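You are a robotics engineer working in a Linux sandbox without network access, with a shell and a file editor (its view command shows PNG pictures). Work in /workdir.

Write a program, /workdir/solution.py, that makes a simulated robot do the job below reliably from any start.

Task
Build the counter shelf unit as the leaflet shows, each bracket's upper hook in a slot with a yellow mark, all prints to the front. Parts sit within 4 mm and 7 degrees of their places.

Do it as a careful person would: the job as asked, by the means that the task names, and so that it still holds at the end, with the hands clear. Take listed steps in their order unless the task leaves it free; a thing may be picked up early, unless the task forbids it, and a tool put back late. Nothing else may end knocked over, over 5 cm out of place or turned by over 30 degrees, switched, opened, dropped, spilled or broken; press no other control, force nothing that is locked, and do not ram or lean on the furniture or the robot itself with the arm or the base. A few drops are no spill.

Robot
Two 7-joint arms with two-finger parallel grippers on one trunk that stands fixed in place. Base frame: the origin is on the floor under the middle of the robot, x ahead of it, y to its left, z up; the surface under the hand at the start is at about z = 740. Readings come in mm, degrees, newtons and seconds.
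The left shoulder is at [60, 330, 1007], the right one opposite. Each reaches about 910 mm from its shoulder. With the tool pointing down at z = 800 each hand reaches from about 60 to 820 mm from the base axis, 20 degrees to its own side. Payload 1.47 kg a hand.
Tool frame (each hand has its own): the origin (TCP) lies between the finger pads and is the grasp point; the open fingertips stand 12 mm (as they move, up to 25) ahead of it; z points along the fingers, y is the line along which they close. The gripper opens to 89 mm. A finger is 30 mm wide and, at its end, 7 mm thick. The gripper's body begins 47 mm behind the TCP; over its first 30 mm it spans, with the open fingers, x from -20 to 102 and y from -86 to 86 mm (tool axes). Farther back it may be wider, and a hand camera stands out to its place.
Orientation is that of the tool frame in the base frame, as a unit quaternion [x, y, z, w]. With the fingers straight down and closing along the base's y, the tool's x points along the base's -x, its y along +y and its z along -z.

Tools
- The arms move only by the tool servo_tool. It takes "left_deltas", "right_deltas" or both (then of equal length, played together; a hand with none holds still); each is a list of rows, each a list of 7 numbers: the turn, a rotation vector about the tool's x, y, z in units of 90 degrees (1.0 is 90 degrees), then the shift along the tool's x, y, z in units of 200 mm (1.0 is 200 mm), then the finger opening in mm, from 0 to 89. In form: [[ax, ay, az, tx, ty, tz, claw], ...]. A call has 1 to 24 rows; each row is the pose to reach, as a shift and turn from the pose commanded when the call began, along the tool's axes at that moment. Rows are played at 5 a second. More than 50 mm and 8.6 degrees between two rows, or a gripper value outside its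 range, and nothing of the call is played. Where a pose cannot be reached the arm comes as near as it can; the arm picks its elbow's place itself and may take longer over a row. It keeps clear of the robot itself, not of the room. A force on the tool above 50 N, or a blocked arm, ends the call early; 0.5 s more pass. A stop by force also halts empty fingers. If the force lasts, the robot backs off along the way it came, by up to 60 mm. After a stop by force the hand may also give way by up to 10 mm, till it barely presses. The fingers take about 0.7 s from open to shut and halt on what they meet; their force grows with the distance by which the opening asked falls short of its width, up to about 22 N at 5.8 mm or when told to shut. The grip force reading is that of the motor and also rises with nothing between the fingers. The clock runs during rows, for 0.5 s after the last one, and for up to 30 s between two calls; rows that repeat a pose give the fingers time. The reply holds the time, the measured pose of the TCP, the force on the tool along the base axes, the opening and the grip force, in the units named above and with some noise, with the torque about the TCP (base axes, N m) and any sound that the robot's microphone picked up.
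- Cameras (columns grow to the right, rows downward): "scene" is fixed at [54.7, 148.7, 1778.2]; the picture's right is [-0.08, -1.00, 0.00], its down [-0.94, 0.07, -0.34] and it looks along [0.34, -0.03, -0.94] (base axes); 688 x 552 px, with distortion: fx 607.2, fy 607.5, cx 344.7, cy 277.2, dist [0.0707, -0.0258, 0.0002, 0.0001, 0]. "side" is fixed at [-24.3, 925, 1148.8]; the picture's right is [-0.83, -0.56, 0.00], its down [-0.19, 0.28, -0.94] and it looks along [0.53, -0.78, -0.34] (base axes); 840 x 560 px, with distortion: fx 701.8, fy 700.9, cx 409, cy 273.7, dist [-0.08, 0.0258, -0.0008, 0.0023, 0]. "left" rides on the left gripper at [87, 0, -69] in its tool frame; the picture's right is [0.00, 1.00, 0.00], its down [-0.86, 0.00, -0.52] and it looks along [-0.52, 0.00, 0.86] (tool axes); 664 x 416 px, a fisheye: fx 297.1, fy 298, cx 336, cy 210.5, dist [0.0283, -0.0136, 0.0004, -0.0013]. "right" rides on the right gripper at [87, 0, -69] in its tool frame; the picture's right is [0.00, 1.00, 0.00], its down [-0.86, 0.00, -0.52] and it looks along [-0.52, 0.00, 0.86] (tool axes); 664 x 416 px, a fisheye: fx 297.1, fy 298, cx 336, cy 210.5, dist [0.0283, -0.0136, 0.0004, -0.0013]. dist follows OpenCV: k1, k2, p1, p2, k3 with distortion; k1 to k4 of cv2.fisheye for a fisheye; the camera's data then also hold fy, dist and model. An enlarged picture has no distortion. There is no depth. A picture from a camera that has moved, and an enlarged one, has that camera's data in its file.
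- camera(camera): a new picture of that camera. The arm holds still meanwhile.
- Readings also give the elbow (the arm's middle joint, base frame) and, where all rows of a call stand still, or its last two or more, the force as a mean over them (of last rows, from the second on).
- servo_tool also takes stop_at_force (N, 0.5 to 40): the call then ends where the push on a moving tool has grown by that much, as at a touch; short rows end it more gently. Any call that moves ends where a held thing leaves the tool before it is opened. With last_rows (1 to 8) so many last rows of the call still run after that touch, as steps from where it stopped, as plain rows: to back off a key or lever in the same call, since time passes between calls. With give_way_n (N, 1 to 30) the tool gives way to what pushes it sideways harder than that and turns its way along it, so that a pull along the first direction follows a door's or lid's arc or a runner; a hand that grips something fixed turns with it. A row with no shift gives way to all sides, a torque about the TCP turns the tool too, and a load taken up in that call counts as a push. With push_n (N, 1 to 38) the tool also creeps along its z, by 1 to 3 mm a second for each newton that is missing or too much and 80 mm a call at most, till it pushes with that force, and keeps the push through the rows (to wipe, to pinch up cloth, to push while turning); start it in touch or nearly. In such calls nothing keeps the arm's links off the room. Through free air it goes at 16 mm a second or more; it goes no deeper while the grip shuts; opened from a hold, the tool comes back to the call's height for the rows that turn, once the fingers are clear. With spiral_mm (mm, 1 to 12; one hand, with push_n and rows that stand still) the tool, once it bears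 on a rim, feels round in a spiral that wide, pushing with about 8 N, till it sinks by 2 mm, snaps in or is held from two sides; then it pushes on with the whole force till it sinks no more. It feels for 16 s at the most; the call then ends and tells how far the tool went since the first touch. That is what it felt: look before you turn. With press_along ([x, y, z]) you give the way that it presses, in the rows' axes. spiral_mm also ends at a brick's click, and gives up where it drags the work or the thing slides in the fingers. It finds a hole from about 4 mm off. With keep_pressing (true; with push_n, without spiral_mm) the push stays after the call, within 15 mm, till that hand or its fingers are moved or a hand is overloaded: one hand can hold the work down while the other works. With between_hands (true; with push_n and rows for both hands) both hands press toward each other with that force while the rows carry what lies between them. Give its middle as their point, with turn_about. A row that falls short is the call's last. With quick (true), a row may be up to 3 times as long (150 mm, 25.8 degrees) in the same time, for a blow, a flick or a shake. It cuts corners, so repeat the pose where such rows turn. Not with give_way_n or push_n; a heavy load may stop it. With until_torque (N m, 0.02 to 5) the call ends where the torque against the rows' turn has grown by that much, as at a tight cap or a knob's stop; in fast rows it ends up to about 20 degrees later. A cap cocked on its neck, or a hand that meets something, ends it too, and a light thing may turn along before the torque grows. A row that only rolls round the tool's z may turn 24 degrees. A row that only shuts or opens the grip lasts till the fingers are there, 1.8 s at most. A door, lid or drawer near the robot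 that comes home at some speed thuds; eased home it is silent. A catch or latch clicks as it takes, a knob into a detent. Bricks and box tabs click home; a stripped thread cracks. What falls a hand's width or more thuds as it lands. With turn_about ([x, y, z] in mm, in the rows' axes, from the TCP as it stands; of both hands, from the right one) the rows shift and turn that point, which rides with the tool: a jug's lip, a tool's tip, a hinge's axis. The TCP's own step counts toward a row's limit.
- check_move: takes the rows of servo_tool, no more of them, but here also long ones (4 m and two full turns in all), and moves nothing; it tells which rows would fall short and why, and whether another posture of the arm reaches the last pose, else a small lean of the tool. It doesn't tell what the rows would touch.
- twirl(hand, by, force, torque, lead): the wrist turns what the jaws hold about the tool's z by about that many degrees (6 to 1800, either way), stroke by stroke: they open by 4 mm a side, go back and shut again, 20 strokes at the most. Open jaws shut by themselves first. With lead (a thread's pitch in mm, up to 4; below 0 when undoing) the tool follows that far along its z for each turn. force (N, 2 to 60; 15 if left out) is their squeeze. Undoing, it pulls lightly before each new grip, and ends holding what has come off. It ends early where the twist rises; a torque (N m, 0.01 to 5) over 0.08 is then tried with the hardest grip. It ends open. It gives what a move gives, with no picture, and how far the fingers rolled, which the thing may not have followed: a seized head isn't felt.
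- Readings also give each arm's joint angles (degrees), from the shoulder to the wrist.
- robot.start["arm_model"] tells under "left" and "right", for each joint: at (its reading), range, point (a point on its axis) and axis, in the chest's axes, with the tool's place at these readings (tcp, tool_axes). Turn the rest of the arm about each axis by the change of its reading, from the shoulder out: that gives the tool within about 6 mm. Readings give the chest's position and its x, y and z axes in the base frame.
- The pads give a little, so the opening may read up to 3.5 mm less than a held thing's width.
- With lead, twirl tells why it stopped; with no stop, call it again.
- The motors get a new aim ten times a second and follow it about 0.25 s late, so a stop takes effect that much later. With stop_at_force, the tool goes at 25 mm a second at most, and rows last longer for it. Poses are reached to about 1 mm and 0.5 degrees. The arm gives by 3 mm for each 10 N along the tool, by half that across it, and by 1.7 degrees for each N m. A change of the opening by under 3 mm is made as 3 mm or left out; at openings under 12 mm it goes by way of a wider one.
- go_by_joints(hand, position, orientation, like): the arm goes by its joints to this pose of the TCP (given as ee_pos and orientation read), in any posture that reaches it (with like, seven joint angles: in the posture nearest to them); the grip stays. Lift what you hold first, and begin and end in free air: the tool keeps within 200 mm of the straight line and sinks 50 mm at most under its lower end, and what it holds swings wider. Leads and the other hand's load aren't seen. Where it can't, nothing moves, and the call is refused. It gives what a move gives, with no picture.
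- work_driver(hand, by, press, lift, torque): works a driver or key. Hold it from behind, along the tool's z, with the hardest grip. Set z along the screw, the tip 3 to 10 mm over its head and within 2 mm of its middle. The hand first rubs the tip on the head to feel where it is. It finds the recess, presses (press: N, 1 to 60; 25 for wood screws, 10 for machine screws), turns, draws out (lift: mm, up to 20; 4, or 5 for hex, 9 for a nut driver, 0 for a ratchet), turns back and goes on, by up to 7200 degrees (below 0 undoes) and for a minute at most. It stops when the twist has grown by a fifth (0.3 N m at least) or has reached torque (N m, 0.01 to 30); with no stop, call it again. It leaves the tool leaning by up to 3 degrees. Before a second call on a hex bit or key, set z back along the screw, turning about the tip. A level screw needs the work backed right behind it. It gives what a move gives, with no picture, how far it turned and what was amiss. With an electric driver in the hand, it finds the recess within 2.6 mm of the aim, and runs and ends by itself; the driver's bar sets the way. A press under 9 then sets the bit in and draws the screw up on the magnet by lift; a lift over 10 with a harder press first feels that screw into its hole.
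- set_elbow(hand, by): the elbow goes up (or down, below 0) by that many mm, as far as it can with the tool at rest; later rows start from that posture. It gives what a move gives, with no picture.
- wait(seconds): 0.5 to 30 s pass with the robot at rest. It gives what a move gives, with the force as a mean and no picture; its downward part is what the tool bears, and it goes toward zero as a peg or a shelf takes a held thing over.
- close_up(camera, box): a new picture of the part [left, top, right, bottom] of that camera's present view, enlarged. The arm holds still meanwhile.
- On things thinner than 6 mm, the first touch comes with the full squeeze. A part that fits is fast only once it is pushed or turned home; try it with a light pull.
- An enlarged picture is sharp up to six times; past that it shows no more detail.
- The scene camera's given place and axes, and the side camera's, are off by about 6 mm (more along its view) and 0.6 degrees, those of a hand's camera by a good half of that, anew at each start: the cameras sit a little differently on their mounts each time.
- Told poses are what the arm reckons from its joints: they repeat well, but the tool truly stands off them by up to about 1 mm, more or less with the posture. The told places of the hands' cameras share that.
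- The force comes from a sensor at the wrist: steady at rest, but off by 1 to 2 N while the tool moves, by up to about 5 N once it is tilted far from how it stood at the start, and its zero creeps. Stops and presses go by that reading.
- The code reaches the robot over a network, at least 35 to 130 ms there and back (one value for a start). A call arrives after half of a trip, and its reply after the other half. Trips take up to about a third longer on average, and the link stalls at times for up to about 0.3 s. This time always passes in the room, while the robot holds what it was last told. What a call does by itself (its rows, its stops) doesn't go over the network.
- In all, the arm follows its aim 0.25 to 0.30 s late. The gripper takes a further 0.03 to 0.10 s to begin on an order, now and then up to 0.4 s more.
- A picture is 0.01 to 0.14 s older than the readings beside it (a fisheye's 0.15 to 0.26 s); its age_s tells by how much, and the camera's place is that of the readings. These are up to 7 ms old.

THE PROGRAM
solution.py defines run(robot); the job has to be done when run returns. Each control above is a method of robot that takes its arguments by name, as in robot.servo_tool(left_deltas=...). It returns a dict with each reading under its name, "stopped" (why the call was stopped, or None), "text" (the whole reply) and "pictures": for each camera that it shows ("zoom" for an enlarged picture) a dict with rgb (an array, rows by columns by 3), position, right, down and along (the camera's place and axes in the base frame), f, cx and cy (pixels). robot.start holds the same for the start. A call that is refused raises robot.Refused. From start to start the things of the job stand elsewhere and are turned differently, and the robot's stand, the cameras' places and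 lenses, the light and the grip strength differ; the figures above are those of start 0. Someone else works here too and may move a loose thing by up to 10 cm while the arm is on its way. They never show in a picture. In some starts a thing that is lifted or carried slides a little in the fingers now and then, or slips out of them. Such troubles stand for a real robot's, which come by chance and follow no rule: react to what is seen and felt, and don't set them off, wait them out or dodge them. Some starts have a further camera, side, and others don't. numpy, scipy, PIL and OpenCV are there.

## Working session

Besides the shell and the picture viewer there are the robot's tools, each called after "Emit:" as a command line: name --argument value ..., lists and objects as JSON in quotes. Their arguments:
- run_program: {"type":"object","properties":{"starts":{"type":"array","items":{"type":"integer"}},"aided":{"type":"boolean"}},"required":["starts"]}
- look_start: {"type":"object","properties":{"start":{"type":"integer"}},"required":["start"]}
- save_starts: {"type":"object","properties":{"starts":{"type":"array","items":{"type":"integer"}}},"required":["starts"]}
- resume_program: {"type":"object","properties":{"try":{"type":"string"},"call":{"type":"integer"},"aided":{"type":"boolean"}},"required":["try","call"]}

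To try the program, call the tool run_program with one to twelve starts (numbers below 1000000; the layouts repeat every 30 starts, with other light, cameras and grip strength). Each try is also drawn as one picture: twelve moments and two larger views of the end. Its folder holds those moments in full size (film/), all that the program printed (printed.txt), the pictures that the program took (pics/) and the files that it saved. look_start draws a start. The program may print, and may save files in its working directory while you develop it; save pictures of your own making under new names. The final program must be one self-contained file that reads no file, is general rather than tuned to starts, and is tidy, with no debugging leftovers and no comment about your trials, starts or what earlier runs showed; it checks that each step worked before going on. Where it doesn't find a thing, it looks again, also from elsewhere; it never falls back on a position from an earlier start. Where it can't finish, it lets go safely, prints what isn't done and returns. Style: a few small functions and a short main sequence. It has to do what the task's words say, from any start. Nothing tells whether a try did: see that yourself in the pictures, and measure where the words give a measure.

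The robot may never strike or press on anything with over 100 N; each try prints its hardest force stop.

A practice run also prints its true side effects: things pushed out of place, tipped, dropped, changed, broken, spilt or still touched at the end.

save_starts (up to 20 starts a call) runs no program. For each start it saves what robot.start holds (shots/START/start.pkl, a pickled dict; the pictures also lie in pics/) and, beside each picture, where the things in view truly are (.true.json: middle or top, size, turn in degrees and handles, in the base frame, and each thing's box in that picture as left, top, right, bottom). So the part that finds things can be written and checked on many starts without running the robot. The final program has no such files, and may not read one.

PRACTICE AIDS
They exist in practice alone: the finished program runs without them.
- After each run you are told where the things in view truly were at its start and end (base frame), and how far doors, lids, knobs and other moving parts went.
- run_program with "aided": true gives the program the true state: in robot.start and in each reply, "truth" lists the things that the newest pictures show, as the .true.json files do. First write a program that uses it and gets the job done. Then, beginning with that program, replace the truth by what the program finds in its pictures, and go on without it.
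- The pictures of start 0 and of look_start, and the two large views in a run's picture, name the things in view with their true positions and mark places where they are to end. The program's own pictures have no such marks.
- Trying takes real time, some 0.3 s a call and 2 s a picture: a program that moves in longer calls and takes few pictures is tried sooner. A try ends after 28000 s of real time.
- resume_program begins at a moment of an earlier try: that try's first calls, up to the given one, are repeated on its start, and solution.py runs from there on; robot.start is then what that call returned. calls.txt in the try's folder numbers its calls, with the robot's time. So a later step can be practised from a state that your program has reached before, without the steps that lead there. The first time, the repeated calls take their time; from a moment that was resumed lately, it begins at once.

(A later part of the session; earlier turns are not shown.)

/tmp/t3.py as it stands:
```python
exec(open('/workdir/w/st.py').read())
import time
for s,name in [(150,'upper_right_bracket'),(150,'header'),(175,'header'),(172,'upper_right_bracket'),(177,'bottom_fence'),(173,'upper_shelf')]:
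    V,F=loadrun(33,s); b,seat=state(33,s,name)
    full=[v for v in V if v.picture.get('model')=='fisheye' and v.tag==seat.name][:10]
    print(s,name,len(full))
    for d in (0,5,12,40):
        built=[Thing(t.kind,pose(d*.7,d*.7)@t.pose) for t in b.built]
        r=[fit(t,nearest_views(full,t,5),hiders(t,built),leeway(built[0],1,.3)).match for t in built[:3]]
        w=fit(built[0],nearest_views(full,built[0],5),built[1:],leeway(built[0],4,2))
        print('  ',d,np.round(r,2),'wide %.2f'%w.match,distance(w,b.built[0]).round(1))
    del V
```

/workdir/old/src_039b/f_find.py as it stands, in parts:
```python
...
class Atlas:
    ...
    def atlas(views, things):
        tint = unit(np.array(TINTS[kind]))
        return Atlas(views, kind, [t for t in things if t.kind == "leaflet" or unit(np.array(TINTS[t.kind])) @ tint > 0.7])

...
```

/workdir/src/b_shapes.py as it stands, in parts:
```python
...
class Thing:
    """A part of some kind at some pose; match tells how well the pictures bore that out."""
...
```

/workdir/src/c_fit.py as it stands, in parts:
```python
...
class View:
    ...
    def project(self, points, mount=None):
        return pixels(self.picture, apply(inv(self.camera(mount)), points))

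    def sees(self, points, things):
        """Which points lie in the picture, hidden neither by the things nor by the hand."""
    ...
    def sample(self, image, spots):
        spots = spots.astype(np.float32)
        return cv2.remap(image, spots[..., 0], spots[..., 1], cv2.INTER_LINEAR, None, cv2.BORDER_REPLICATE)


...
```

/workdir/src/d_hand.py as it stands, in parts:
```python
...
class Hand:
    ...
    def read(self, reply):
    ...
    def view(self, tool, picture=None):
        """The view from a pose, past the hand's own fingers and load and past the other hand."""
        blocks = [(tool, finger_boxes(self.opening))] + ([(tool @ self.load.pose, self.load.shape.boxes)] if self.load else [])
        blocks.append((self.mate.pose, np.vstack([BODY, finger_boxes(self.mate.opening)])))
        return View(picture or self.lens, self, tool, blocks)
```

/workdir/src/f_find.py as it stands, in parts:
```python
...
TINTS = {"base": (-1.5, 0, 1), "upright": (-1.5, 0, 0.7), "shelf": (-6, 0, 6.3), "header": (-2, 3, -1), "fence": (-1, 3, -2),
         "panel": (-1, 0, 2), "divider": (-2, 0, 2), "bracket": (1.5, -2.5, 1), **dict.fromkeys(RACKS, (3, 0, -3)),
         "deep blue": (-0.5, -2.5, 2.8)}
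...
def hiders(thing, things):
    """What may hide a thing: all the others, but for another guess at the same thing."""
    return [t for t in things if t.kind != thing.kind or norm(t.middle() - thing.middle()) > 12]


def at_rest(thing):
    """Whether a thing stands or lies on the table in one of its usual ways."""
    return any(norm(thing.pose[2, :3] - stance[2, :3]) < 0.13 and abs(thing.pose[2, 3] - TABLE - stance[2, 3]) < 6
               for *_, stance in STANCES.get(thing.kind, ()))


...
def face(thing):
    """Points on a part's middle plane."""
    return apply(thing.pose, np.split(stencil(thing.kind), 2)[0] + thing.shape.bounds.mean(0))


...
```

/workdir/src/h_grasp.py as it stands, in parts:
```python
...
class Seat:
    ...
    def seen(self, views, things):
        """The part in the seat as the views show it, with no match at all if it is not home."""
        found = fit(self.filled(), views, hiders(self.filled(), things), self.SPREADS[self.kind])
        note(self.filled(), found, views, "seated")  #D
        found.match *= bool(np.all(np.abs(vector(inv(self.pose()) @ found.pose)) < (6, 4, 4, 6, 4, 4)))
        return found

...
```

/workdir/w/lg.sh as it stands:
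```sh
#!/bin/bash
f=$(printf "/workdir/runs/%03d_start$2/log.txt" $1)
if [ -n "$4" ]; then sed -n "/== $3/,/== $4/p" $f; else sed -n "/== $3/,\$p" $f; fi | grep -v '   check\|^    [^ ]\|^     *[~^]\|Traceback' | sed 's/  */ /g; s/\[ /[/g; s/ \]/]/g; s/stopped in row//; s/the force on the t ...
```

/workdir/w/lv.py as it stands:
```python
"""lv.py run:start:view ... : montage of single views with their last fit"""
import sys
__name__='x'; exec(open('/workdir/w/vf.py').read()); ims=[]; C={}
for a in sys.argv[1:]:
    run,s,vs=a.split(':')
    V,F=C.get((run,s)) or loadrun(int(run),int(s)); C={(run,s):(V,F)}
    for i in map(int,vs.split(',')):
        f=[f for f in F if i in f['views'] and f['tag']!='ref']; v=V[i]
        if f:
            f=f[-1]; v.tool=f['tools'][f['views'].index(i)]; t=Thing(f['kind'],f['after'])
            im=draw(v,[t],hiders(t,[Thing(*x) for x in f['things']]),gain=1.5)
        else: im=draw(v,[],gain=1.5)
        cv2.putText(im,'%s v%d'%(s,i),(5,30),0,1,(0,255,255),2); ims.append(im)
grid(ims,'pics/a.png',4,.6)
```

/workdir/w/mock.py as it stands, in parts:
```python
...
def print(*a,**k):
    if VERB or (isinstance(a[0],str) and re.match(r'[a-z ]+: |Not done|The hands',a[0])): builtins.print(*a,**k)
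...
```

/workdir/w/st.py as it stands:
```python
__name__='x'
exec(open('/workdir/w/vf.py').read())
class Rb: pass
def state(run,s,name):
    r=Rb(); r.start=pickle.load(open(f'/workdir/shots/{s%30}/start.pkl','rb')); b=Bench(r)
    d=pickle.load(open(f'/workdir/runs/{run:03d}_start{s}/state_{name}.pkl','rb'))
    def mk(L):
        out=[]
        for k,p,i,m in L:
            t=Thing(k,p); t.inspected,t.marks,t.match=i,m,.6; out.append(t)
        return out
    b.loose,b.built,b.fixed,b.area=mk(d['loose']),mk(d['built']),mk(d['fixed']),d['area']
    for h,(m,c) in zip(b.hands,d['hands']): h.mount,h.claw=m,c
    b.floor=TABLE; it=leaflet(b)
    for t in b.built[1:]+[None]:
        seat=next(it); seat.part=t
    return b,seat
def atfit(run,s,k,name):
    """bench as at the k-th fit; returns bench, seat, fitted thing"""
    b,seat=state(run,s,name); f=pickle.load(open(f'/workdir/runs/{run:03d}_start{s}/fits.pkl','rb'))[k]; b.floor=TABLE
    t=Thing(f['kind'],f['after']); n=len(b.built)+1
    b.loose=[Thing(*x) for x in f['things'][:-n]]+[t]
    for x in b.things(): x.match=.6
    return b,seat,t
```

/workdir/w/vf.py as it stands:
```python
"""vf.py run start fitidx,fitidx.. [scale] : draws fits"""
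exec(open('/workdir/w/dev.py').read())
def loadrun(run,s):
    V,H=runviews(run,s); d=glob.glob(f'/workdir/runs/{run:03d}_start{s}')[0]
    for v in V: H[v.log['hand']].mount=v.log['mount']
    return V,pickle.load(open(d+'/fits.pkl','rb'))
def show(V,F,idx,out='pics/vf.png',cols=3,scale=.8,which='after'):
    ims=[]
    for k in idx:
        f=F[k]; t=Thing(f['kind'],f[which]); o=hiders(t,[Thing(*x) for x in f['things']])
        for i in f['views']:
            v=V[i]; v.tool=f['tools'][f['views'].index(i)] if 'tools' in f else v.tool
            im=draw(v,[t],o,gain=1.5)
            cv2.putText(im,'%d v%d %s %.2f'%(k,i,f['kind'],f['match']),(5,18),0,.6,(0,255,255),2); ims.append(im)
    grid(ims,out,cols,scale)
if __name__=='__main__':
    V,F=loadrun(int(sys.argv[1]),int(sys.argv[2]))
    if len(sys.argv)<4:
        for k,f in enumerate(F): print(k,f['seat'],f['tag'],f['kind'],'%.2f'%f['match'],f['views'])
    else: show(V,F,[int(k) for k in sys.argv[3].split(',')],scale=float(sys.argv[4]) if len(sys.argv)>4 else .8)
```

View /workdir/pics/a.png

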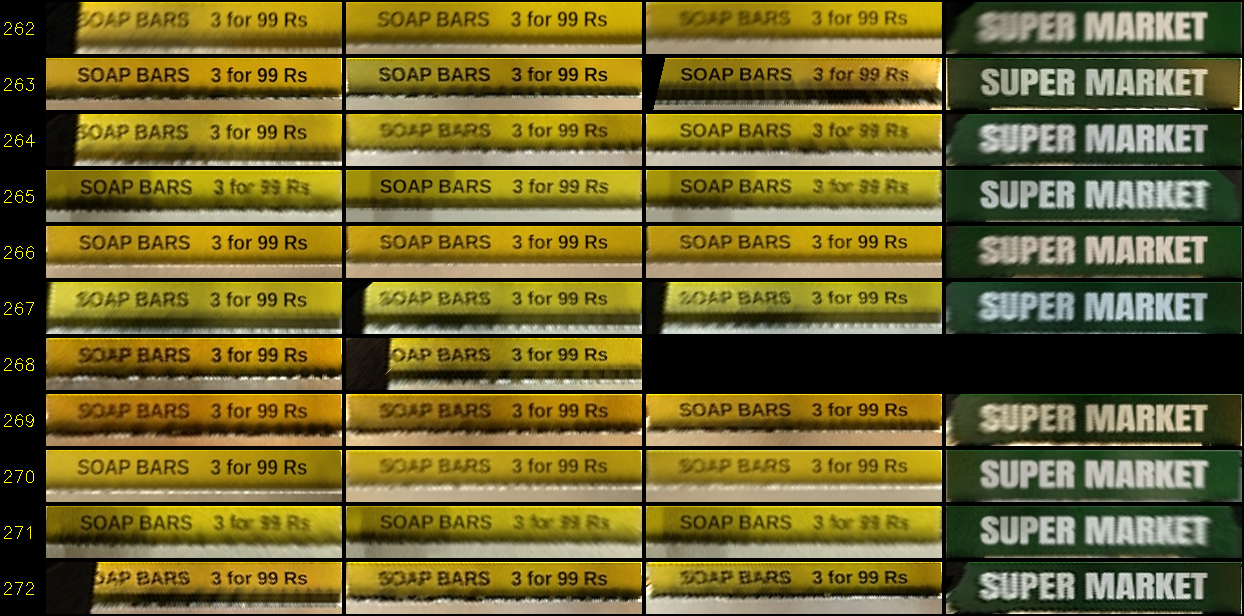

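```bash
cd /workdir && w/lg.sh 43 268 "upper fence" | cut -c1-210 | grep -v "stray\|stop:" | head -48
```

```text
== upper fence call 1262 t 1826.8 cpu 214
 plan left 31.0 [2.22 -0. 43.7 -0. -175. -0.] 16 0.0
 inspect fence [(0.51, -0.3), (0.44, 0.17)]
 inspect fence [(0.65, 0.06), (0.65, 0.0), (0.65, 0.0), (0.65, -0.24)]
 fit fence 0.65 [-0.01 -0. -0.01 -0.01 0. 0.] v [203, 204]
 plan right 13.8 [-13.5 0. 29.49 180. 0. 0.] 28 10.988074805258185
 fit fence 0.57 [-0.27 -1.43 -1.58 -3.1 0.12 0.09] v [205, 206]
 fit fence 0.46 [-0.06 0.19 0.02 -0.92 -0.01 0.] v [207]
upper fence: the fingers did not get round the fence
 slide -5.0 None
 slide -5.0 None
 slide -5.0 None
 plan right 14.0 [13.5 -0. 29.49 0. 180. 0.] 28 10.988074805258185
 fit fence 0.50 [1.99 -5.95 3.26 -4.53 -0.1 -0.16] v [208, 209]
 fit fence 0.41 [0.04 0.41 0.16 -2.76 -0.03 0.06] v [210]
upper fence: the fence is not where it was
[('sma', 0.63, 518, 135, 751), ('hol', 0.56, 766, 397, 748), ('fen', 0.5, 552, -149, 767), ('div', 0.54, 511, 245, 764), ('div', 0.51, 515, 183, 764), ('hea', 0.56, 825, 382, 776), ('pla', 0.68, 617, 
 inspect fence [(0.51, -0.0), (0.56, 0.0), (0.56, 0.0), (0.56, -0.2)]
 inspect fence [(0.54, 0.0), (0.53, -0.06), (0.53, 0.11), (0.54, 0.0)]
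 fit fence 0.53 [-0.21 0. 0. 0.03 -0. -0.01] v [221, 222, 223]
 slide -4.7 None
 slide -4.7 None
 slide -4.7 None
 plan left 5.1 [-13.5 -0. 41.49 0. 180. 0.] 23 5.9166556643697925
 fit fence 0.46 [3.38 -3.44 -0.32 9.98 0.21 -0.01] v [224, 225]
 fit fence 0.37 [-0. 0.54 0.15 2.05 -0.03 0.05] v [226]
upper fence: the fence is not where it was
 gone fence 0.5923388563442986 16.908923939631247
[('sma', 0.63, 518, 135, 751), ('hol', 0.56, 766, 397, 748), ('div', 0.54, 511, 245, 764), ('div', 0.51, 515, 183, 764), ('hea', 0.56, 825, 382, 776), ('pla', 0.68, 617, -146, 749), ('fen', 0.53, 578,
 inspect fence [(0.31, 0.0), (0.31, -0.3), (0.31, -0.3), (0.31, 0.0)]
 inspect fence [(0.49, -0.27), (0.48, 0.0), (0.49, 0.0), (0.49, -0.26)]
 fit fence 0.49 [-0.02 0. 0. 0. -0. -0.] v [237, 238, 239]
 slide -6.5 None
 slide -6.5 None
 slide -6.5 None
 plan left 9.1 [7.5 22.52 15. -0. -127.28 127.28] 42 0.0
 unwind right [112.4, 4.6, -156.2, 87.1, 2.1, 91.7, -4.2] [15. -7. -52. 87. -6. 92. 2.]
 short left [-1. 5. -2. -0. 0. -0.] [44.0, 38.2, 8.0, 85.3, -34.8, 45.4, 162.6]
 fit fence 0.50 [0.26 1.89 -0.09 1.82 0.06 0.12] v [240, 241]
 fit fence 0.34 [0.02 -0. 0.14 0.01 0.02 -0.] v [242]
upper fence: the fence is not where it was
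[('sma', 0.63, 518, 135, 751), ('hol', 0.56, 766, 397, 748), ('div', 0.54, 511, 245, 764), ('div', 0.51, 515, 183, 764), ('hea', 0.56, 825, 382, 776), ('pla', 0.68, 617, -146, 749), ('fen', 0.53, 577,
 inspect fence [(0.46, 0.0), (0.46, -0.3), (0.46, -0.29), (0.46, 0.0)]
 inspect fence [(0.47, -0.3), (0.47, 0.0), (0.47, 0.0), (0.47, -0.22)]
 fit fence 0.47 [0.03 0. -0. -0. 0. -0.] v [253, 254, 255]
 slide -3.5 None
 slide -3.5 None
 slide -3.5 None
```

```bash
cd /workdir && w/lg.sh 43 272 "upper left divider" "header" | sed "s/^\[('pla.*('div/... ('div/" | cut -c1-200 | grep -v "stray\|stop:\|fit ref\|felt" | head -70
```

```text
== upper left divider call 1460 t 2244.1 cpu 605
upper left divider: no divider is within reach
... ('div', 0.54, 543, 310, 941), ('bas', 0.57, 488, 
 inspect divider [(0.45, 0.0)]
 inspect divider [(0.54, 0.0)]
 fit divider 0.55 [-0.01 0.04 0. 0.05 -0.01 0.] v [248, 249, 250]
 inspect divider [(0.35, 0.0)]
 inspect divider [(0.74, 0.0)]
 fit divider 0.77 [-0.01 -0. 0. -0.01 -0. 0.] v [251, 252, 253]
 plan right 6.6 [-24.28 0. 55.08 177.27 0. -31.26] 17 0.0
 fit divider 0.57 [0.54 0.08 -5.62 -7.38 -2.35 -1.97] v [254, 255]
 fit divider 0.59 [0.04 -0.66 0.01 2.76 0.05 -0.21] v [256]
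 gripped 10.8 [-0.7 -2.8 1.7] [0.62 0. 0.76 0. -0.21 -0.]
upper left divider: the divider is not between the fingers
 unwind right [86.4, 5.8, -132.2, 86.4, 4.6, 91.9, -5.9] [15. -7. -52. 87. -6. 92. 2.]
 gone divider 0.5545533495404571 8.016148660954748
... ('div', 0.65, 534, 101, 927), ('bas', 0.57, 488, 
 inspect divider [(0.46, 0.0)]
 inspect divider [(0.76, 0.0)]
 fit divider 0.77 [0. -0.01 -0.01 -0.02 -0.01 -0.] v [267, 268, 269]
 inspect divider [(0.55, 0.0)]
 inspect divider [(0.53, 0.0)]
 fit divider 0.53 [0.06 -0. -0. 0.06 0.02 0.] v [270, 271, 272]
 plan right 28.0 [-24.28 -0. 55.08 -0. -160. -0.] 17 0.0
 fit divider 0.69 [-2.15 -1.12 0.93 6.71 -4.18 5.19] v [273, 274]
 fit divider 0.67 [-0.11 0.47 -0.02 -1.92 -0.16 -0.05] v [275]
 gripped 10.4 [3.4 -0.7 1.3] [-0.28 0. 0.78 -0. -0.1 0.]
upper left divider: the divider is not between the fingers
 gone divider 0.24069908543127727 1.806412401775391
... ('div', 0.65, 324, 283, 775), ('bas', 0.57, 488, 
 inspect divider [(0.67, 0.0)]
 inspect divider [(0.92, 0.0)]
 fit divider 0.92 [0. -0. 0. -0. 0. -0.] v [286, 287, 288]
 inspect divider [(0.46, 0.0)]
 inspect divider [(0.49, 0.0)]
 fit divider 0.49 [0. 0. -0. 0. 0. -0.] v [289, 290, 291]
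 slide -7.0 None
 slide -7.0 None
 slide -7.0 None
 plan left 5.0 [11. 0. 51.49 180. 0. 0.] 23 5.9166556643697925
 fit divider 0.55 [-3.93 0.48 -0.86 4.32 0.19 0.21] v [292, 293]
 fit divider 0.51 [-0.05 0.19 0.06 -0.41 0.04 0.07] v [294]
 gripped 6.8 [1.7 -0.9 -0.2] [0.4 -0. 0.68 -0. 0.1 -0.]
 inspect divider [(0.71, 0.0)]
 fit shown divider 0.71 [1.49 0.12 3.09 -0.3 0.93 0.21] v [295, 296]
 fit shelf 0.77 [-0.72 -0.04 0.15 -0.62 -0.41 0.12] v [297, 298]
 fit held divider 0.65 [0.31 -0. -0.41 -0. 0.13 -0.] v [299]
 at [0.33 0.14 15.2]
 fit held divider 0.64 [-0.14 0. -0.89 0. -0.14 0.] v [300]
 fit held divider 0.72 [0.2 -0. -1.43 0. -0.12 -0.] v [301]
 fit seated divider 0.81 [1.16 -0.42 0.34 0.8 -1.12 0.21] v [302, 303]
== upper right divider call 1810 t 2773.0 cpu 805
upper right divider: no divider is within reach
 gone small rack 0.2852352451604523 11.312617851161459
 gone divider 0.3345802061100218 2.0695131385139685
... ('div', 0.72, 531, 102, 919), ('bas', 0.57, 488, 205, 761), ('upr', 0.77, 538, 3
 inspect divider [(0.52, 0.0)]
 inspect divider [(0.0, 0.0)]
 fit divider 0.53 [-0.06 0.03 -0.01 -0.09 -0.01 -0.07] v [314, 315, 316]
upper right divider: no divider is within reach
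... ('div', 0.72, 531, 102, 919), ('bas', 0.57, 488, 205, 761), ('upr', 0.77, 538, 3
 inspect divider [(0.49, 0.0)]
 inspect divider [(0.55, 0.0)]
 fit divider 0.53 [0.04 -0.01 -0.02 -0.26 -0.01 0.] v [327, 328, 329]
upper right divider: no divider is within reach
... ('div', 0.72, 521, 108, 915), ('bas', 0.57, 488, 205, 761), ('upr', 0.77, 538, 3
 inspect divider [(0.63, 0.0)]
 inspect divider [(0.49, 0.0)]
 fit divider 0.51 [0.01 0. 0. 0. 0.02 -0.] v [340, 341, 342]
upper right divider: no divider is within reach
```

```bash
cd /workdir && python3 w/lv.py 43:268:203,204,207,221,239,242; w/lg.sh 43 272 "upper panel" "lower left bracket" | sed "s/('bas.*//" | cut -c1-420 | grep -v "stray\|stop:\|fit ref\|felt\|fit held" | head -30
```

```text
== upper panel call 383 t 597.2 cpu 119
 plan left 30.0 [0. 0. 84.49 180. 0. 0.] 23 0.0
 fit panel 0.74 [-1.1 0.13 -0.91 -0.67 0.1 0.14] v [66, 67]
 fit panel 0.82 [0. -0.02 -0.04 0.02 -0. -0.06] v [68]
 gripped 2.8 [1.9 -0.1 0.1] [0.72 -0. 0.28 0. 0.57 -0.]
 fit upright 0.45 [-0.08 0.02 -0.21 0.04 -0.02 0.02] v [69, 70]
upper panel: the panel slipped from the fingers
 gone divider 0.306229836749509 3.1975808166501327
 gone divider 0.33744134879887083 0.4395513399000552
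 gone bracket 0.35019186064059693 0.6227120655135295
[('pla', 0.63, 406, -46, 749), ('sma', 0.59, 320, 222, 752), ('hol', 0.64, 565, 498, 748), ('she', 0.57, 428, 490, 757), ('she', 0.54, 296, 487, 757), ('fen', 0.56, 271, -52, 761), ('fen', 0.58, 356, 
 inspect panel [(0.78, 0.0)]
 inspect panel [(0.78, 0.0)]
 fit panel 0.78 [0. -0. -0. 0. -0. -0.] v [82, 83, 84]
 slide -3.8 None
 slide -3.8 None
 slide -3.8 None
 plan right 7.3 [92.99 0. 48.5 127.28 0. -127.28] 35 18.384776310850235
 fit panel 0.83 [-0.89 0.26 -0.67 0.05 0.01 -0.08] v [85, 86]
 fit panel 0.84 [-0.16 -0.38 -0.06 0.14 -0.02 0.17] v [87]
 gripped 20.4 [-0.1 -0.7 8.1] [2.35 -0. 3.42 0. 0.08 0.]
upper panel: the panel did not come free
 gone bracket 0.3505363337622234 4.622017771163426
[('pla', 0.63, 406, -46, 749), ('sma', 0.59, 320, 222, 752), ('hol', 0.64, 565, 498, 748), ('she', 0.57, 428, 490, 757), ('she', 0.54, 296, 487, 757), ('fen', 0.56, 271, -52, 761), ('fen', 0.58, 356, 
 inspect panel [(0.65, 0.0)]
 inspect panel [(0.69, 0.0)]
 fit panel 0.69 [0. -0. 0. -0. -0. 0.] v [98, 99, 100]
 slide -3.8 None
 slide -3.8 None
 slide -3.8 None
```

View /workdir/pics/a.png

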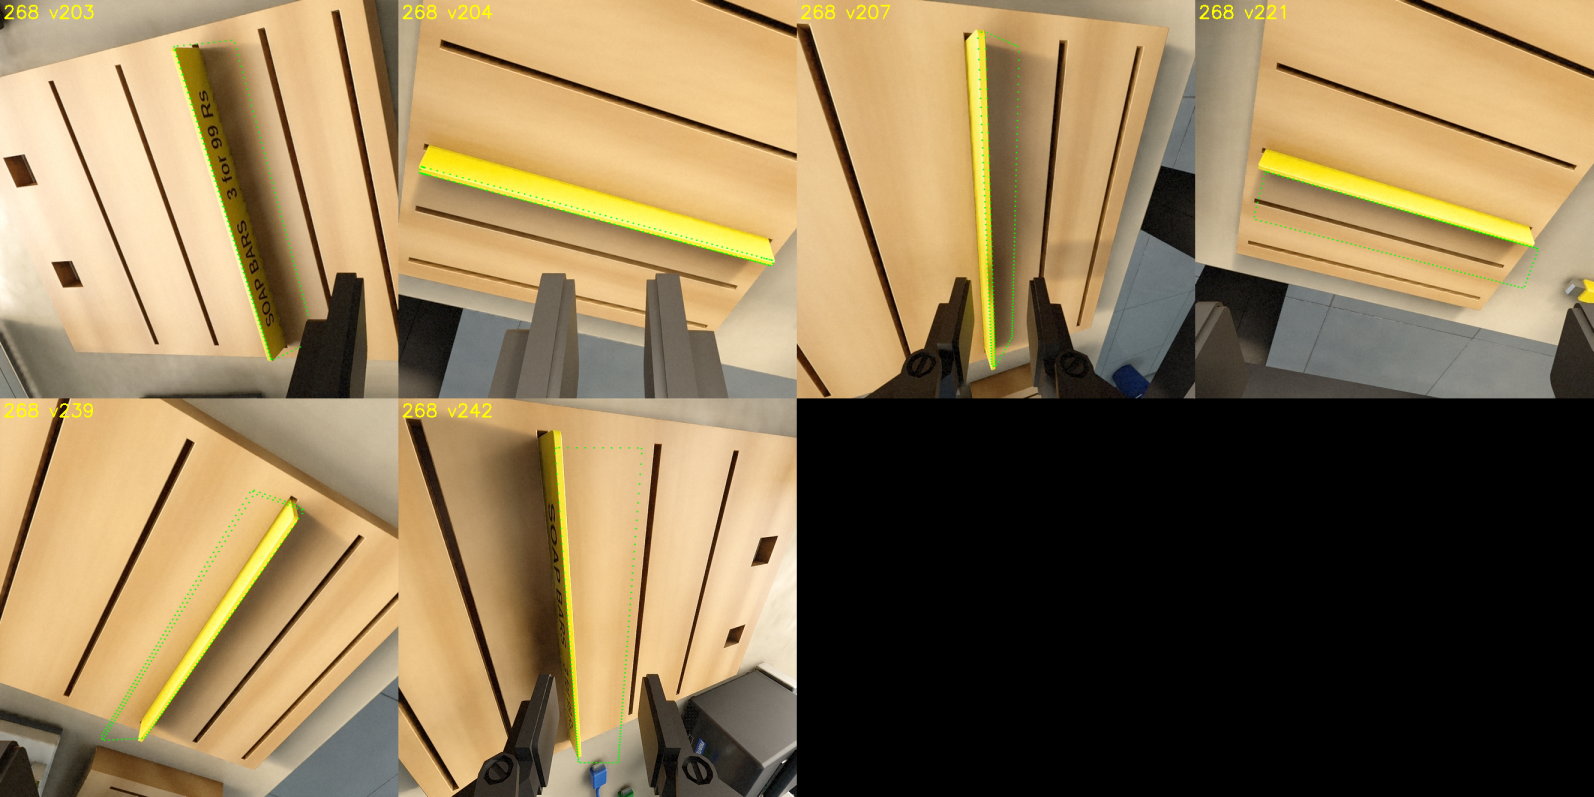

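```bash
cd /workdir && sed -n 1,98p src/f_find.py; grep -n "^\[(" runs/043_start268/log.txt | cut -c1-130 | head -8; grep -n "gone" runs/043_start268/log.txt | head -5
```

```text
# ---------------------------------------------------------------- finding parts on the table

PARTS = {"shelf": 2, "panel": 2, "fence": 3, "divider": 4, "bracket": 4, "header": 1, "upright": 2}
RACKS = {"plate rack": 1, "small rack": 1, "holder": 1}
TINTS = {"base": (-1.5, 0, 1), "upright": (-1.5, 0, 0.7), "shelf": (-6, 0, 6.3), "header": (-2, 3, -1), "fence": (-1, 3, -2),
         "panel": (-1, 0, 2), "divider": (-2, 0, 2), "bracket": (1.5, -2.5, 1), **dict.fromkeys(RACKS, (3, 0, -3)),
         "deep blue": (-0.5, -2.5, 2.8)}
ON_WHITE = {"panel": "holes", "divider": "deep blue"}      # what tells these parts from the pale ones that they may fall onto

# How parts rest: length and width of a level section, its heights over the table, the part's pose under its middle
STANCES = {
    "base": [(240, 18, [41], pose())],
    "upright": [(21, 21, [70, 100, 150, 200, 225], pose())],
    "shelf": [(223, 92, [15], pose())],
    "fence": [(190, 3, [33], pose(z=6))],
    "panel": [(187, 3, [100], pose(z=6))],
    "divider": [(66, 3, [41], pose(z=4))],
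    "bracket": [(82, 3, [44], pose(46.4, 0, 46))],
    "header": [(240, 4, [70], pose(z=2)), (240, 55, [15], pose(0, 44, 12, rx=90)), (240, 55, [15], pose(0, -44, 12, rx=-90))],
    "plate rack": [(300, 210, [18], pose())], "small rack": [(252, 115, [22], pose())], "holder": [(244, 50, [18], pose())],
}


def likeness(view, cue):
    """For each pixel, how much more of a tint, or of small holes, it shows than the table, up to 1; and how well it is lit."""
    table = view.project(np.mgrid[230:850:15, -450:520:15, TABLE:TABLE + 1].reshape(3, -1).T).astype(int)
    shown = np.zeros(view.rgb.shape[:2], np.uint8)
    shown[tuple(table.clip(0, np.subtract(shown.shape[::-1], 1)).T[::-1])] = 1
    colours = np.log(view.rgb + 0.1 * np.median(view.rgb) + 2)
    colours -= np.median(colours[shown * uncovered(view, []) > 0], 0)
    light = (0.1 + cv2.blur(np.float32(colours[..., 0] > -0.5), (65, 65))) ** 3
    return np.tanh(250 * holes(colours.mean(-1)) if cue == "holes" else colours @ np.float32(TINTS[cue])).clip(-0.1), light


def holes(grey):
    """How densely a picture is strewn with dark dots on a pale ground."""
    ways = [way for way in itertools.product((-1, 0, 1), repeat=2) if any(way)]
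    ground = np.max([np.min([np.roll(grey, np.multiply(way, far), (0, 1)) for way in ways], 0) for far in (2, 3)], 0)
    dots = (ground - grey - 0.02).clip(0, 0.1) * (ground > -0.4)
    return cv2.morphologyEx(cv2.GaussianBlur(dots, (0, 0), 3), cv2.MORPH_OPEN, np.ones((7, 7)))


def uncovered(view, things):
    """A mask of the picture without its rim, the fingers and the things."""
    mask, lens = np.zeros(view.rgb.shape[:2], np.uint8), view.picture
    cv2.circle(mask[4:-4, 4:-4], (int(lens["cx"]), int(lens["cy"])), int(1.07 * lens["f"]), 1, -1)
    for place, boxes in [*view.blocks[:-1], *((t.pose, t.shape.boxes) for t in things)]:
        for low, high in boxes:
            spots = view.project(apply(place, skin([(low - 2, high + 2)], 30)))
            cv2.fillConvexPoly(mask, cv2.convexHull(np.int32(spots)), 0)
    return mask


class Atlas:
    """Survey pictures thrown onto level planes, where whatever has that height coincides in all of them."""

    CELL, HALF, MIDDLE = 3.0, 210, (530, 90)

    def __init__(self, views, cue, masked=()):
        self.layers = []
        for view in views:
            like, light = likeness(view, cue)
            weight = light * uncovered(view, masked)
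            self.layers.append((view, np.dstack([like * weight, weight])))

    def plane(self, height):
        """How much each spot at a height over the table looks like the part.  Near views count most."""
        steps = np.arange(-self.HALF, self.HALF) * self.CELL
        x, y = np.meshgrid(steps + self.MIDDLE[0], steps + self.MIDDLE[1])
        points, total = np.dstack([x, y, np.full_like(x, TABLE + height)]), np.float32([0, 0.2])
        for view, layer in self.layers:
            far = np.float32(norm(points - view.camera()[:3, 3], axis=-1, keepdims=True))
            total = total + view.sample(layer, view.project(points)) * (500 / far.clip(380)) ** 4
        return total[..., 0] / total[..., 1]

    def guesses(self, length, width, heights, count):
        """The frames on the table in which a rectangle of the part's colour stands out most, with scores."""
        tint = np.mean([self.plane(height) for height in heights], 0)
        found = []
        for yaw in np.arange(0, 180, max(2, 500 // length)):
            turn = cv2.getRotationMatrix2D((self.HALF, self.HALF), float(yaw), 1)
            score = standing_out(cv2.warpAffine(tint, turn, tint.shape), round(length / self.CELL), round(width / self.CELL))
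            for row, column in np.argwhere((score == cv2.dilate(score, np.ones((7, 7)))) & (score > 0.06)):
                place = pose(*self.MIDDLE, TABLE, rz=yaw)
                place[:3, 3] = apply(place, [(column - self.HALF) * self.CELL, (row - self.HALF) * self.CELL, 0])
                if 205 < place[0, 3] < 900 and -420 < place[1, 3] < 620:
                    found.append((score[row, column], place))
        best = []
        for score, place in sorted(found, key=lambda f: -f[0]):
            if len(best) < count and all(np.any(np.abs(apply(inv(b), place[:3, 3])[:2]) > (length / 2 + 8, width / 2 + 12))
                                         for _, b in best):
                best.append((score, place))
        return best


def standing_out(image, length, width):
    """By how much a rectangle about each pixel exceeds its four borders."""
2:[('pla', 0.35, 530, 146, 748), ('sma', 0.35, 764, 401, 751), ('hol', 0.44, 648, -126, 750), ('she', 0.55, 668, 398, 757), ('she'
3:[('sma', 0.63, 518, 135, 751), ('hol', 0.56, 766, 397, 748), ('she', 0.56, 669, 397, 756), ('she', 0.55, 507, 407, 756), ('pan',
4:[('sma', 0.63), ('hol', 0.56), ('she', 0.56), ('she', 0.55), ('pan', 0.6), ('pan', 0.61), ('fen', 0.58), ('fen', 0.5), ('fen', 0
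327:[('sma', 0.63, 518, 135, 751), ('hol', 0.56, 766, 397, 748), ('fen', 0.5, 552, -149, 767), ('div', 0.54, 511, 245, 764), ('div
347:[('sma', 0.63, 518, 135, 751), ('hol', 0.56, 766, 397, 748), ('div', 0.54, 511, 245, 764), ('div', 0.51, 515, 183, 764), ('hea
360:[('sma', 0.63, 518, 135, 751), ('hol', 0.56, 766, 397, 748), ('div', 0.54, 511, 245, 764), ('div', 0.51, 515, 183, 764), ('hea
379:[('sma', 0.63, 518, 135, 751), ('hol', 0.56, 766, 397, 748), ('div', 0.54, 511, 245, 764), ('div', 0.51, 515, 183, 764), ('hea
390:[('sma', 0.63, 518, 135, 751), ('hol', 0.56, 766, 397, 748), ('div', 0.54, 511, 245, 764), ('div', 0.51, 515, 183, 764), ('hea
338:   gone fence 0.5923388563442986 16.908923939631247
370:   gone fence 0.42015985317032745 3.3799593749152814
413:   gone fence 0.40629300785137196 12.039086491128069
444:   gone fence 0.5656646515338156 6.665527702697934
```

```bash
cd /workdir && python3 w/lv.py 43:272:82,98,248,251,286,314; cat w/t3.py; w/lg.sh 43 272 "upper panel" "lower left bracket" | grep "^\[(" | sed "s/('bas.*//" | grep -o "('\(div\|bra\|pan\)[^)]*)\|^\[" | tr '\n' ' ' | sed 's/\[/\n/g'
```

```text
"""t3.py run:start:seat_name:firstview:count[:gone kind] : offline count_parts on recorded recovery views"""
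exec(open('/workdir/w/st.py').read())
import time
def note(*a): pass
for spec in sys.argv[1:]:
    r,s,name,first,n=spec.split(':')[:5]; r,s,first,n=int(r),int(s),int(first),int(n)
    NMAX=first+n; V,F=loadrun(r,s); b,seat=state(r,s,name); b0,_=state(r,s,'left_upright')
    for v in V: v.hand.mount=b.hands[v.hand.name=='right'].mount
    b.outset=V[:10],b0.things(); print('=====',spec); t0=time.process_time()
    count_parts(b,V[first:first+n]); print('cpu %.0f'%(time.process_time()-t0))

 
 
```

View /workdir/pics/a.png

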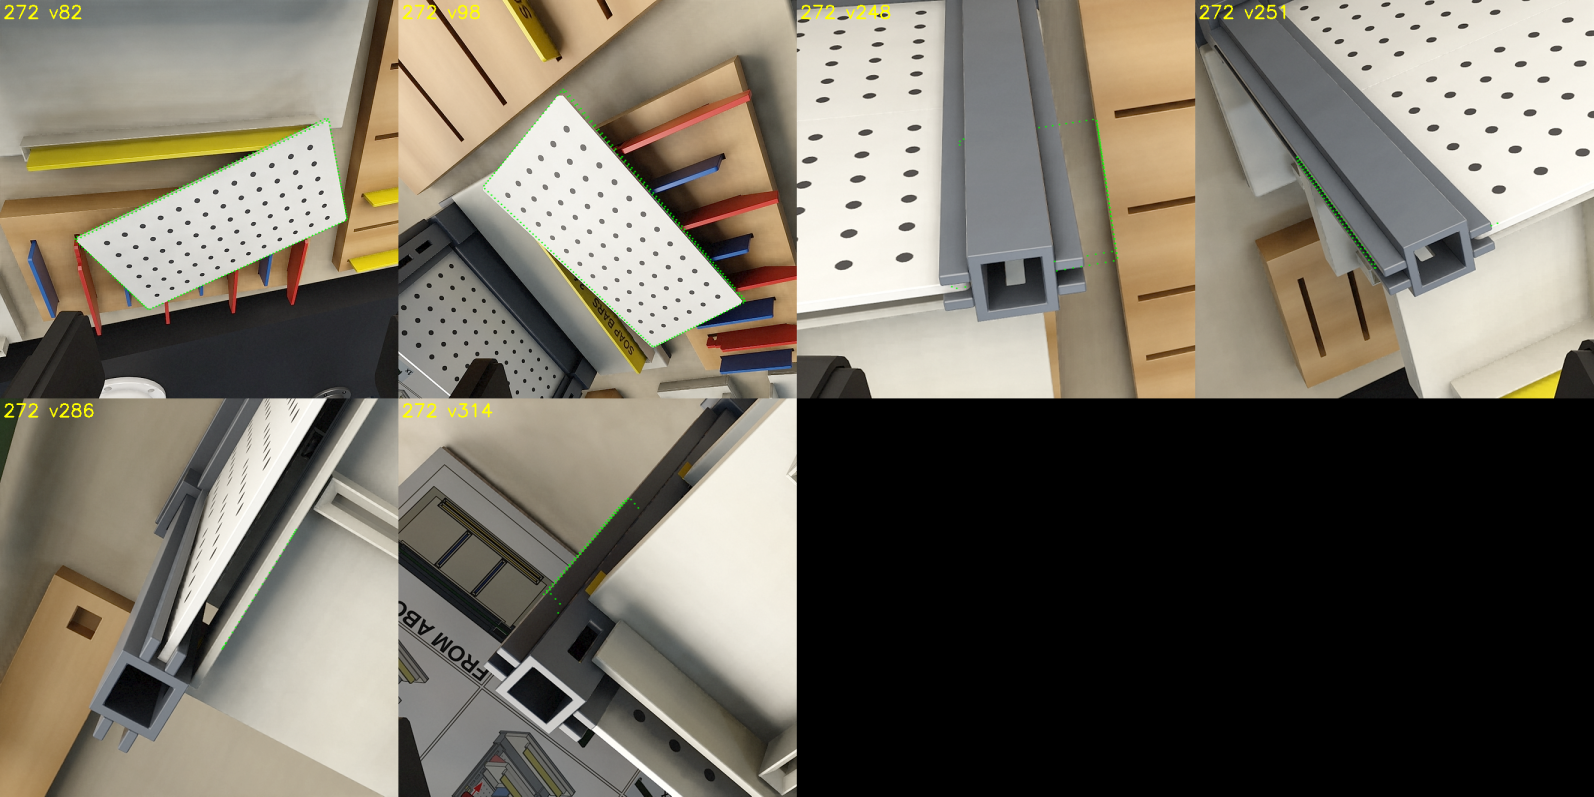

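```bash
cd /workdir
cat > /tmp/t7.py <<'E'
__name__='x'; exec(open('/workdir/w/vf.py').read())
import re
def tint(thing,views,others,cue):
    points=face(thing); seen=np.array([view.sees(points,others) for view in views])
    colours=np.log(np.vstack([view.sample(view.rgb,view.project(points[None])) for view in views])+6)
    t=np.tanh(colours@TINTS[cue]-0.5).clip(0)
    return (t*seen).sum()/max(1,seen.sum()),seen.mean()
run=int(sys.argv[1]); R=collections.defaultdict(list)
for d in sorted(glob.glob('/workdir/runs/%03d_start*'%run)):
    s=int(d.split('start')[-1]); V,F=loadrun(run,s); L=open(d+'/log.txt').read().split('\n'); idx=[]
    for a,b in zip(L,L[1:]):
        if a.startswith('  inspect') and b.startswith('  fit  '): idx.append(eval(b.split(' v ')[1]))
    for f in F:
        if f['tag']=='' and f['views'] in idx:
            t=Thing(f['kind'],f['after']); o=hiders(t,[Thing(*x) for x in f['things']]); vs=[V[i] for i in f['views']]
            a,b=tint(t,vs,o,t.kind)
            if at_rest(t): R[t.kind].append((a,b,f['match']))
            elif not(s in(268,) and f['views'][0]>260): print(s,f['views'][0],t.kind[:4],'m%.2f t%.2f s%.2f'%(f['match'],a,b),'db%.2f'%tint(t,vs,o,'deep blue')[0] if t.kind=='divider' else '',end=' | ')
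    del V
print()
for k,v in R.items(): print(k,len(v),'min',np.min(v,0),'med',np.median(v,0))
E
(for r in 39 42; do OMP_NUM_THREADS=1 python3 /tmp/t7.py $r; done > /tmp/o1 2>&1 & for r in 40 43; do OMP_NUM_THREADS=1 python3 /tmp/t7.py $r; done > /tmp/o2 2>&1; wait); cat /tmp/o1 /tmp/o2
```

```text
201 170 divi m0.69 t0.96 s1.00 db0.71 | 201 173 divi m0.69 t0.98 s0.48 db0.73 | 201 176 divi m0.67 t0.93 s0.45 db0.55 | 201 179 divi m0.66 t0.93 s0.40 db0.54 | 201 194 divi m0.66 t0.95 s1.00 db0.61 | 201 227 brac m0.68 t0.82 s1.00  | 201 257 brac m0.68 t0.94 s1.00  | 201 339 divi m0.70 t0.93 s1.00 db0.54 | 201 357 head m0.58 t0.59 s0.81  | 203 99 pane m0.75 t1.00 s1.00  | 203 228 shel m0.57 t0.36 s0.99  | 203 510 head m0.73 t0.81 s0.96  | 205 123 brac m0.70 t0.92 s0.93  | 205 316 fenc m0.70 t0.97 s1.00  | 205 504 brac m0.68 t0.00 s0.00  | 210 33 upri m0.63 t0.00 s1.00  | 210 36 upri m0.58 t0.00 s1.00  | 210 144 pane m0.74 t1.00 s0.87  | 210 167 brac m0.32 t0.36 s0.96  | 210 248 fenc m0.71 t0.93 s0.98  | 210 264 fenc m0.68 t0.93 s0.99  | 210 280 fenc m0.59 t0.93 s0.99  | 210 296 fenc m0.71 t0.97 s0.99  | 210 312 fenc m0.71 t0.98 s0.82  | 210 315 fenc m0.65 t0.94 s0.99  | 210 333 fenc m0.60 t0.98 s0.95  | 210 461 head m0.62 t0.56 s0.99  | 211 33 upri m0.59 t0.00 s1.00  | 211 90 pane m0.76 t1.00 s0.99  | 211 190 fenc m0.67 t0.85 s1.00  | 211 255 brac m0.63 t0.89 s0.90  | 211 258 brac m0.30 t0.35 s0.97  | 211 271 brac m0.70 t0.88 s0.90  | 211 284 brac m0.68 t0.89 s0.94  | 211 297 brac m0.68 t0.89 s0.94  | 211 310 brac m0.67 t0.89 s0.96  | 211 323 brac m0.70 t0.89 s0.94  | 211 336 brac m0.68 t0.88 s0.94  | 211 349 brac m0.69 t0.89 s0.93  | 211 362 brac m0.71 t0.88 s0.92  | 211 375 brac m0.71 t0.89 s0.95  | 211 388 brac m0.67 t0.88 s0.88  | 213 45 upri m0.57 t0.00 s1.00  | 213 78 fenc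 m0.50 t0.27 s0.98  | 216 81 pane m0.68 t1.00 s0.95  | 216 97 pane m0.60 t1.00 s0.86  | 216 113 pane m0.67 t1.00 s0.92  | 216 116 pane m0.61 t1.00 s0.97  | 216 119 pane m0.67 t1.00 s1.00  | 219 57 fenc m0.64 t0.94 s0.83  | 219 60 fenc m0.60 t0.97 s1.00  | 219 63 fenc m0.71 t0.89 s0.90  | 219 79 fenc m0.64 t0.84 s0.86  | 219 188 divi m0.61 t0.92 s0.98 db0.68 | 219 191 divi m0.65 t0.87 s0.47 db0.47 | 219 194 divi m0.64 t0.90 s0.42 db0.58 | 219 197 divi m0.70 t0.93 s0.46 db0.61 | 219 212 divi m0.72 t0.86 s1.00 db0.42 | 224 173 divi m0.43 t0.92 s1.00 db0.78 | 224 201 divi m0.54 t0.87 s1.00 db0.71 | 224 230 divi m0.53 t0.85 s1.00 db0.67 | 224 256 divi m0.53 t0.84 s1.00 db0.65 | 224 282 divi m0.51 t0.84 s1.00 db0.67 | 224 321 divi m0.40 t0.00 s1.00 db0.00 | 224 377 fenc m0.71 t0.98 s1.00  | 224 400 fenc m0.77 t0.94 s1.00  | 224 418 fenc m0.64 t0.99 s0.77  | 224 421 fenc m0.73 t0.94 s0.95  | 227 67 pane m0.73 t1.00 s1.00  | 227 94 pane m0.70 t1.00 s1.00  | 227 129 brac m0.67 t0.73 s0.99  | 227 305 head m0.60 t0.57 s1.00  | 230 59 fenc m0.49 t0.70 s1.00  | 230 75 fenc m0.49 t0.74 s1.00  | 230 205 pane m0.43 t0.97 s0.96  | 
upright 21 min [0.   0.97 0.58] med [0.   1.   0.68]
fence 32 min [0.26 0.6  0.12] med [0.98 0.66 0.78]
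bracket 37 min [0.87 0.79 0.68] med [0.9  0.83 0.74]
shelf 22 min [0.   0.91 0.52] med [0.24 0.97 0.65]
header 4 min [0.7  0.92 0.59] med [0.74 1.   0.62]
251 133 fenc m0.47 t0.79 s0.96  | 252 218 head m0.64 t0.85 s1.00  | 253 218 head m0.53 t0.94 s0.96  | 256 201 fenc m0.45 t0.38 s1.00  | 258 222 head m0.59 t0.53 s0.92  | 261 203 brac m0.70 t0.92 s1.00  | 261 267 head m0.56 t0.59 s0.92  | 
upright 22 min [0.   0.99 0.55] med [0.   1.   0.68]
fence 35 min [0.94 0.57 0.64] med [0.98 0.66 0.76]
bracket 44 min [0.86 0.75 0.67] med [0.9  0.83 0.74]
shelf 23 min [0.01 0.91 0.51] med [0.3  0.98 0.67]
header 8 min [0.65 0.67 0.63] med [0.81 1.   0.67]
240 115 brac m0.62 t0.77 s0.96  | 241 45 upri m0.67 t0.00 s1.00  | 241 236 head m0.73 t0.82 s1.00  | 244 243 divi m0.78 t0.96 s0.72 db0.85 | 245 150 shel m0.51 t0.64 s0.88  | 245 269 head m0.64 t0.68 s0.98  | 246 108 brac m0.61 t0.73 s0.86  | 247 268 head m0.68 t0.79 s0.99  | 
upright 24 min [0.   0.92 0.58] med [0.   1.   0.66]
fence 33 min [0.89 0.51 0.69] med [0.98 0.67 0.76]
bracket 44 min [0.85 0.77 0.62] med [0.9  0.83 0.73]
shelf 24 min [0.01 0.9  0.52] med [0.33 0.97 0.64]
header 7 min [0.37 0.88 0.6 ] med [0.78 0.99 0.63]
263 231 divi m0.77 t0.99 s0.96 db0.91 | 263 259 head m0.68 t0.65 s1.00  | 264 33 upri m0.60 t0.00 s0.97  | 265 222 head m0.69 t0.67 s0.97  | 268 203 fenc m0.65 t0.83 s0.99  | 268 221 fenc m0.53 t0.49 s1.00  | 268 237 fenc m0.49 t0.55 s1.00  | 268 253 fenc m0.47 t0.46 s1.00  | 269 117 shel m0.63 t0.00 s1.00  | 270 220 head m0.56 t0.63 s0.97  | 271 228 head m0.68 t0.82 s1.00  | 272 82 pane m0.78 t1.00 s0.98  | 272 98 pane m0.69 t1.00 s1.00  | 272 248 divi m0.55 t0.00 s0.24 db0.00 | 272 251 divi m0.77 t0.00 s0.01 db0.00 | 272 267 divi m0.77 t0.00 s0.12 db0.00 | 272 270 divi m0.53 t0.00 s0.11 db0.00 | 272 286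 divi m0.92 t0.00 s0.00 db0.00 | 272 289 divi m0.49 t0.23 s1.00 db0.18 | 272 314 divi m0.53 t0.00 s0.10 db0.00 | 272 327 divi m0.53 t0.00 s0.01 db0.00 | 272 340 divi m0.51 t0.00 s0.05 db0.00 | 272 353 divi m0.75 t0.00 s0.07 db0.00 | 272 366 divi m0.83 t0.00 s0.03 db0.00 | 272 379 divi m0.62 t0.00 s0.05 db0.00 | 
upright 22 min [0.   0.97 0.59] med [0.   1.   0.73]
fence 34 min [0.9  0.57 0.52] med [0.98 0.67 0.77]
bracket 44 min [0.76 0.73 0.7 ] med [0.9  0.83 0.75]
shelf 22 min [0.   0.86 0.59] med [0.26 0.96 0.68]
header 6 min [0.71 0.56 0.63] med [0.79 0.97 0.68]
divider 2 min [0.83 0.56 0.78] med [0.89 0.56 0.78]
```

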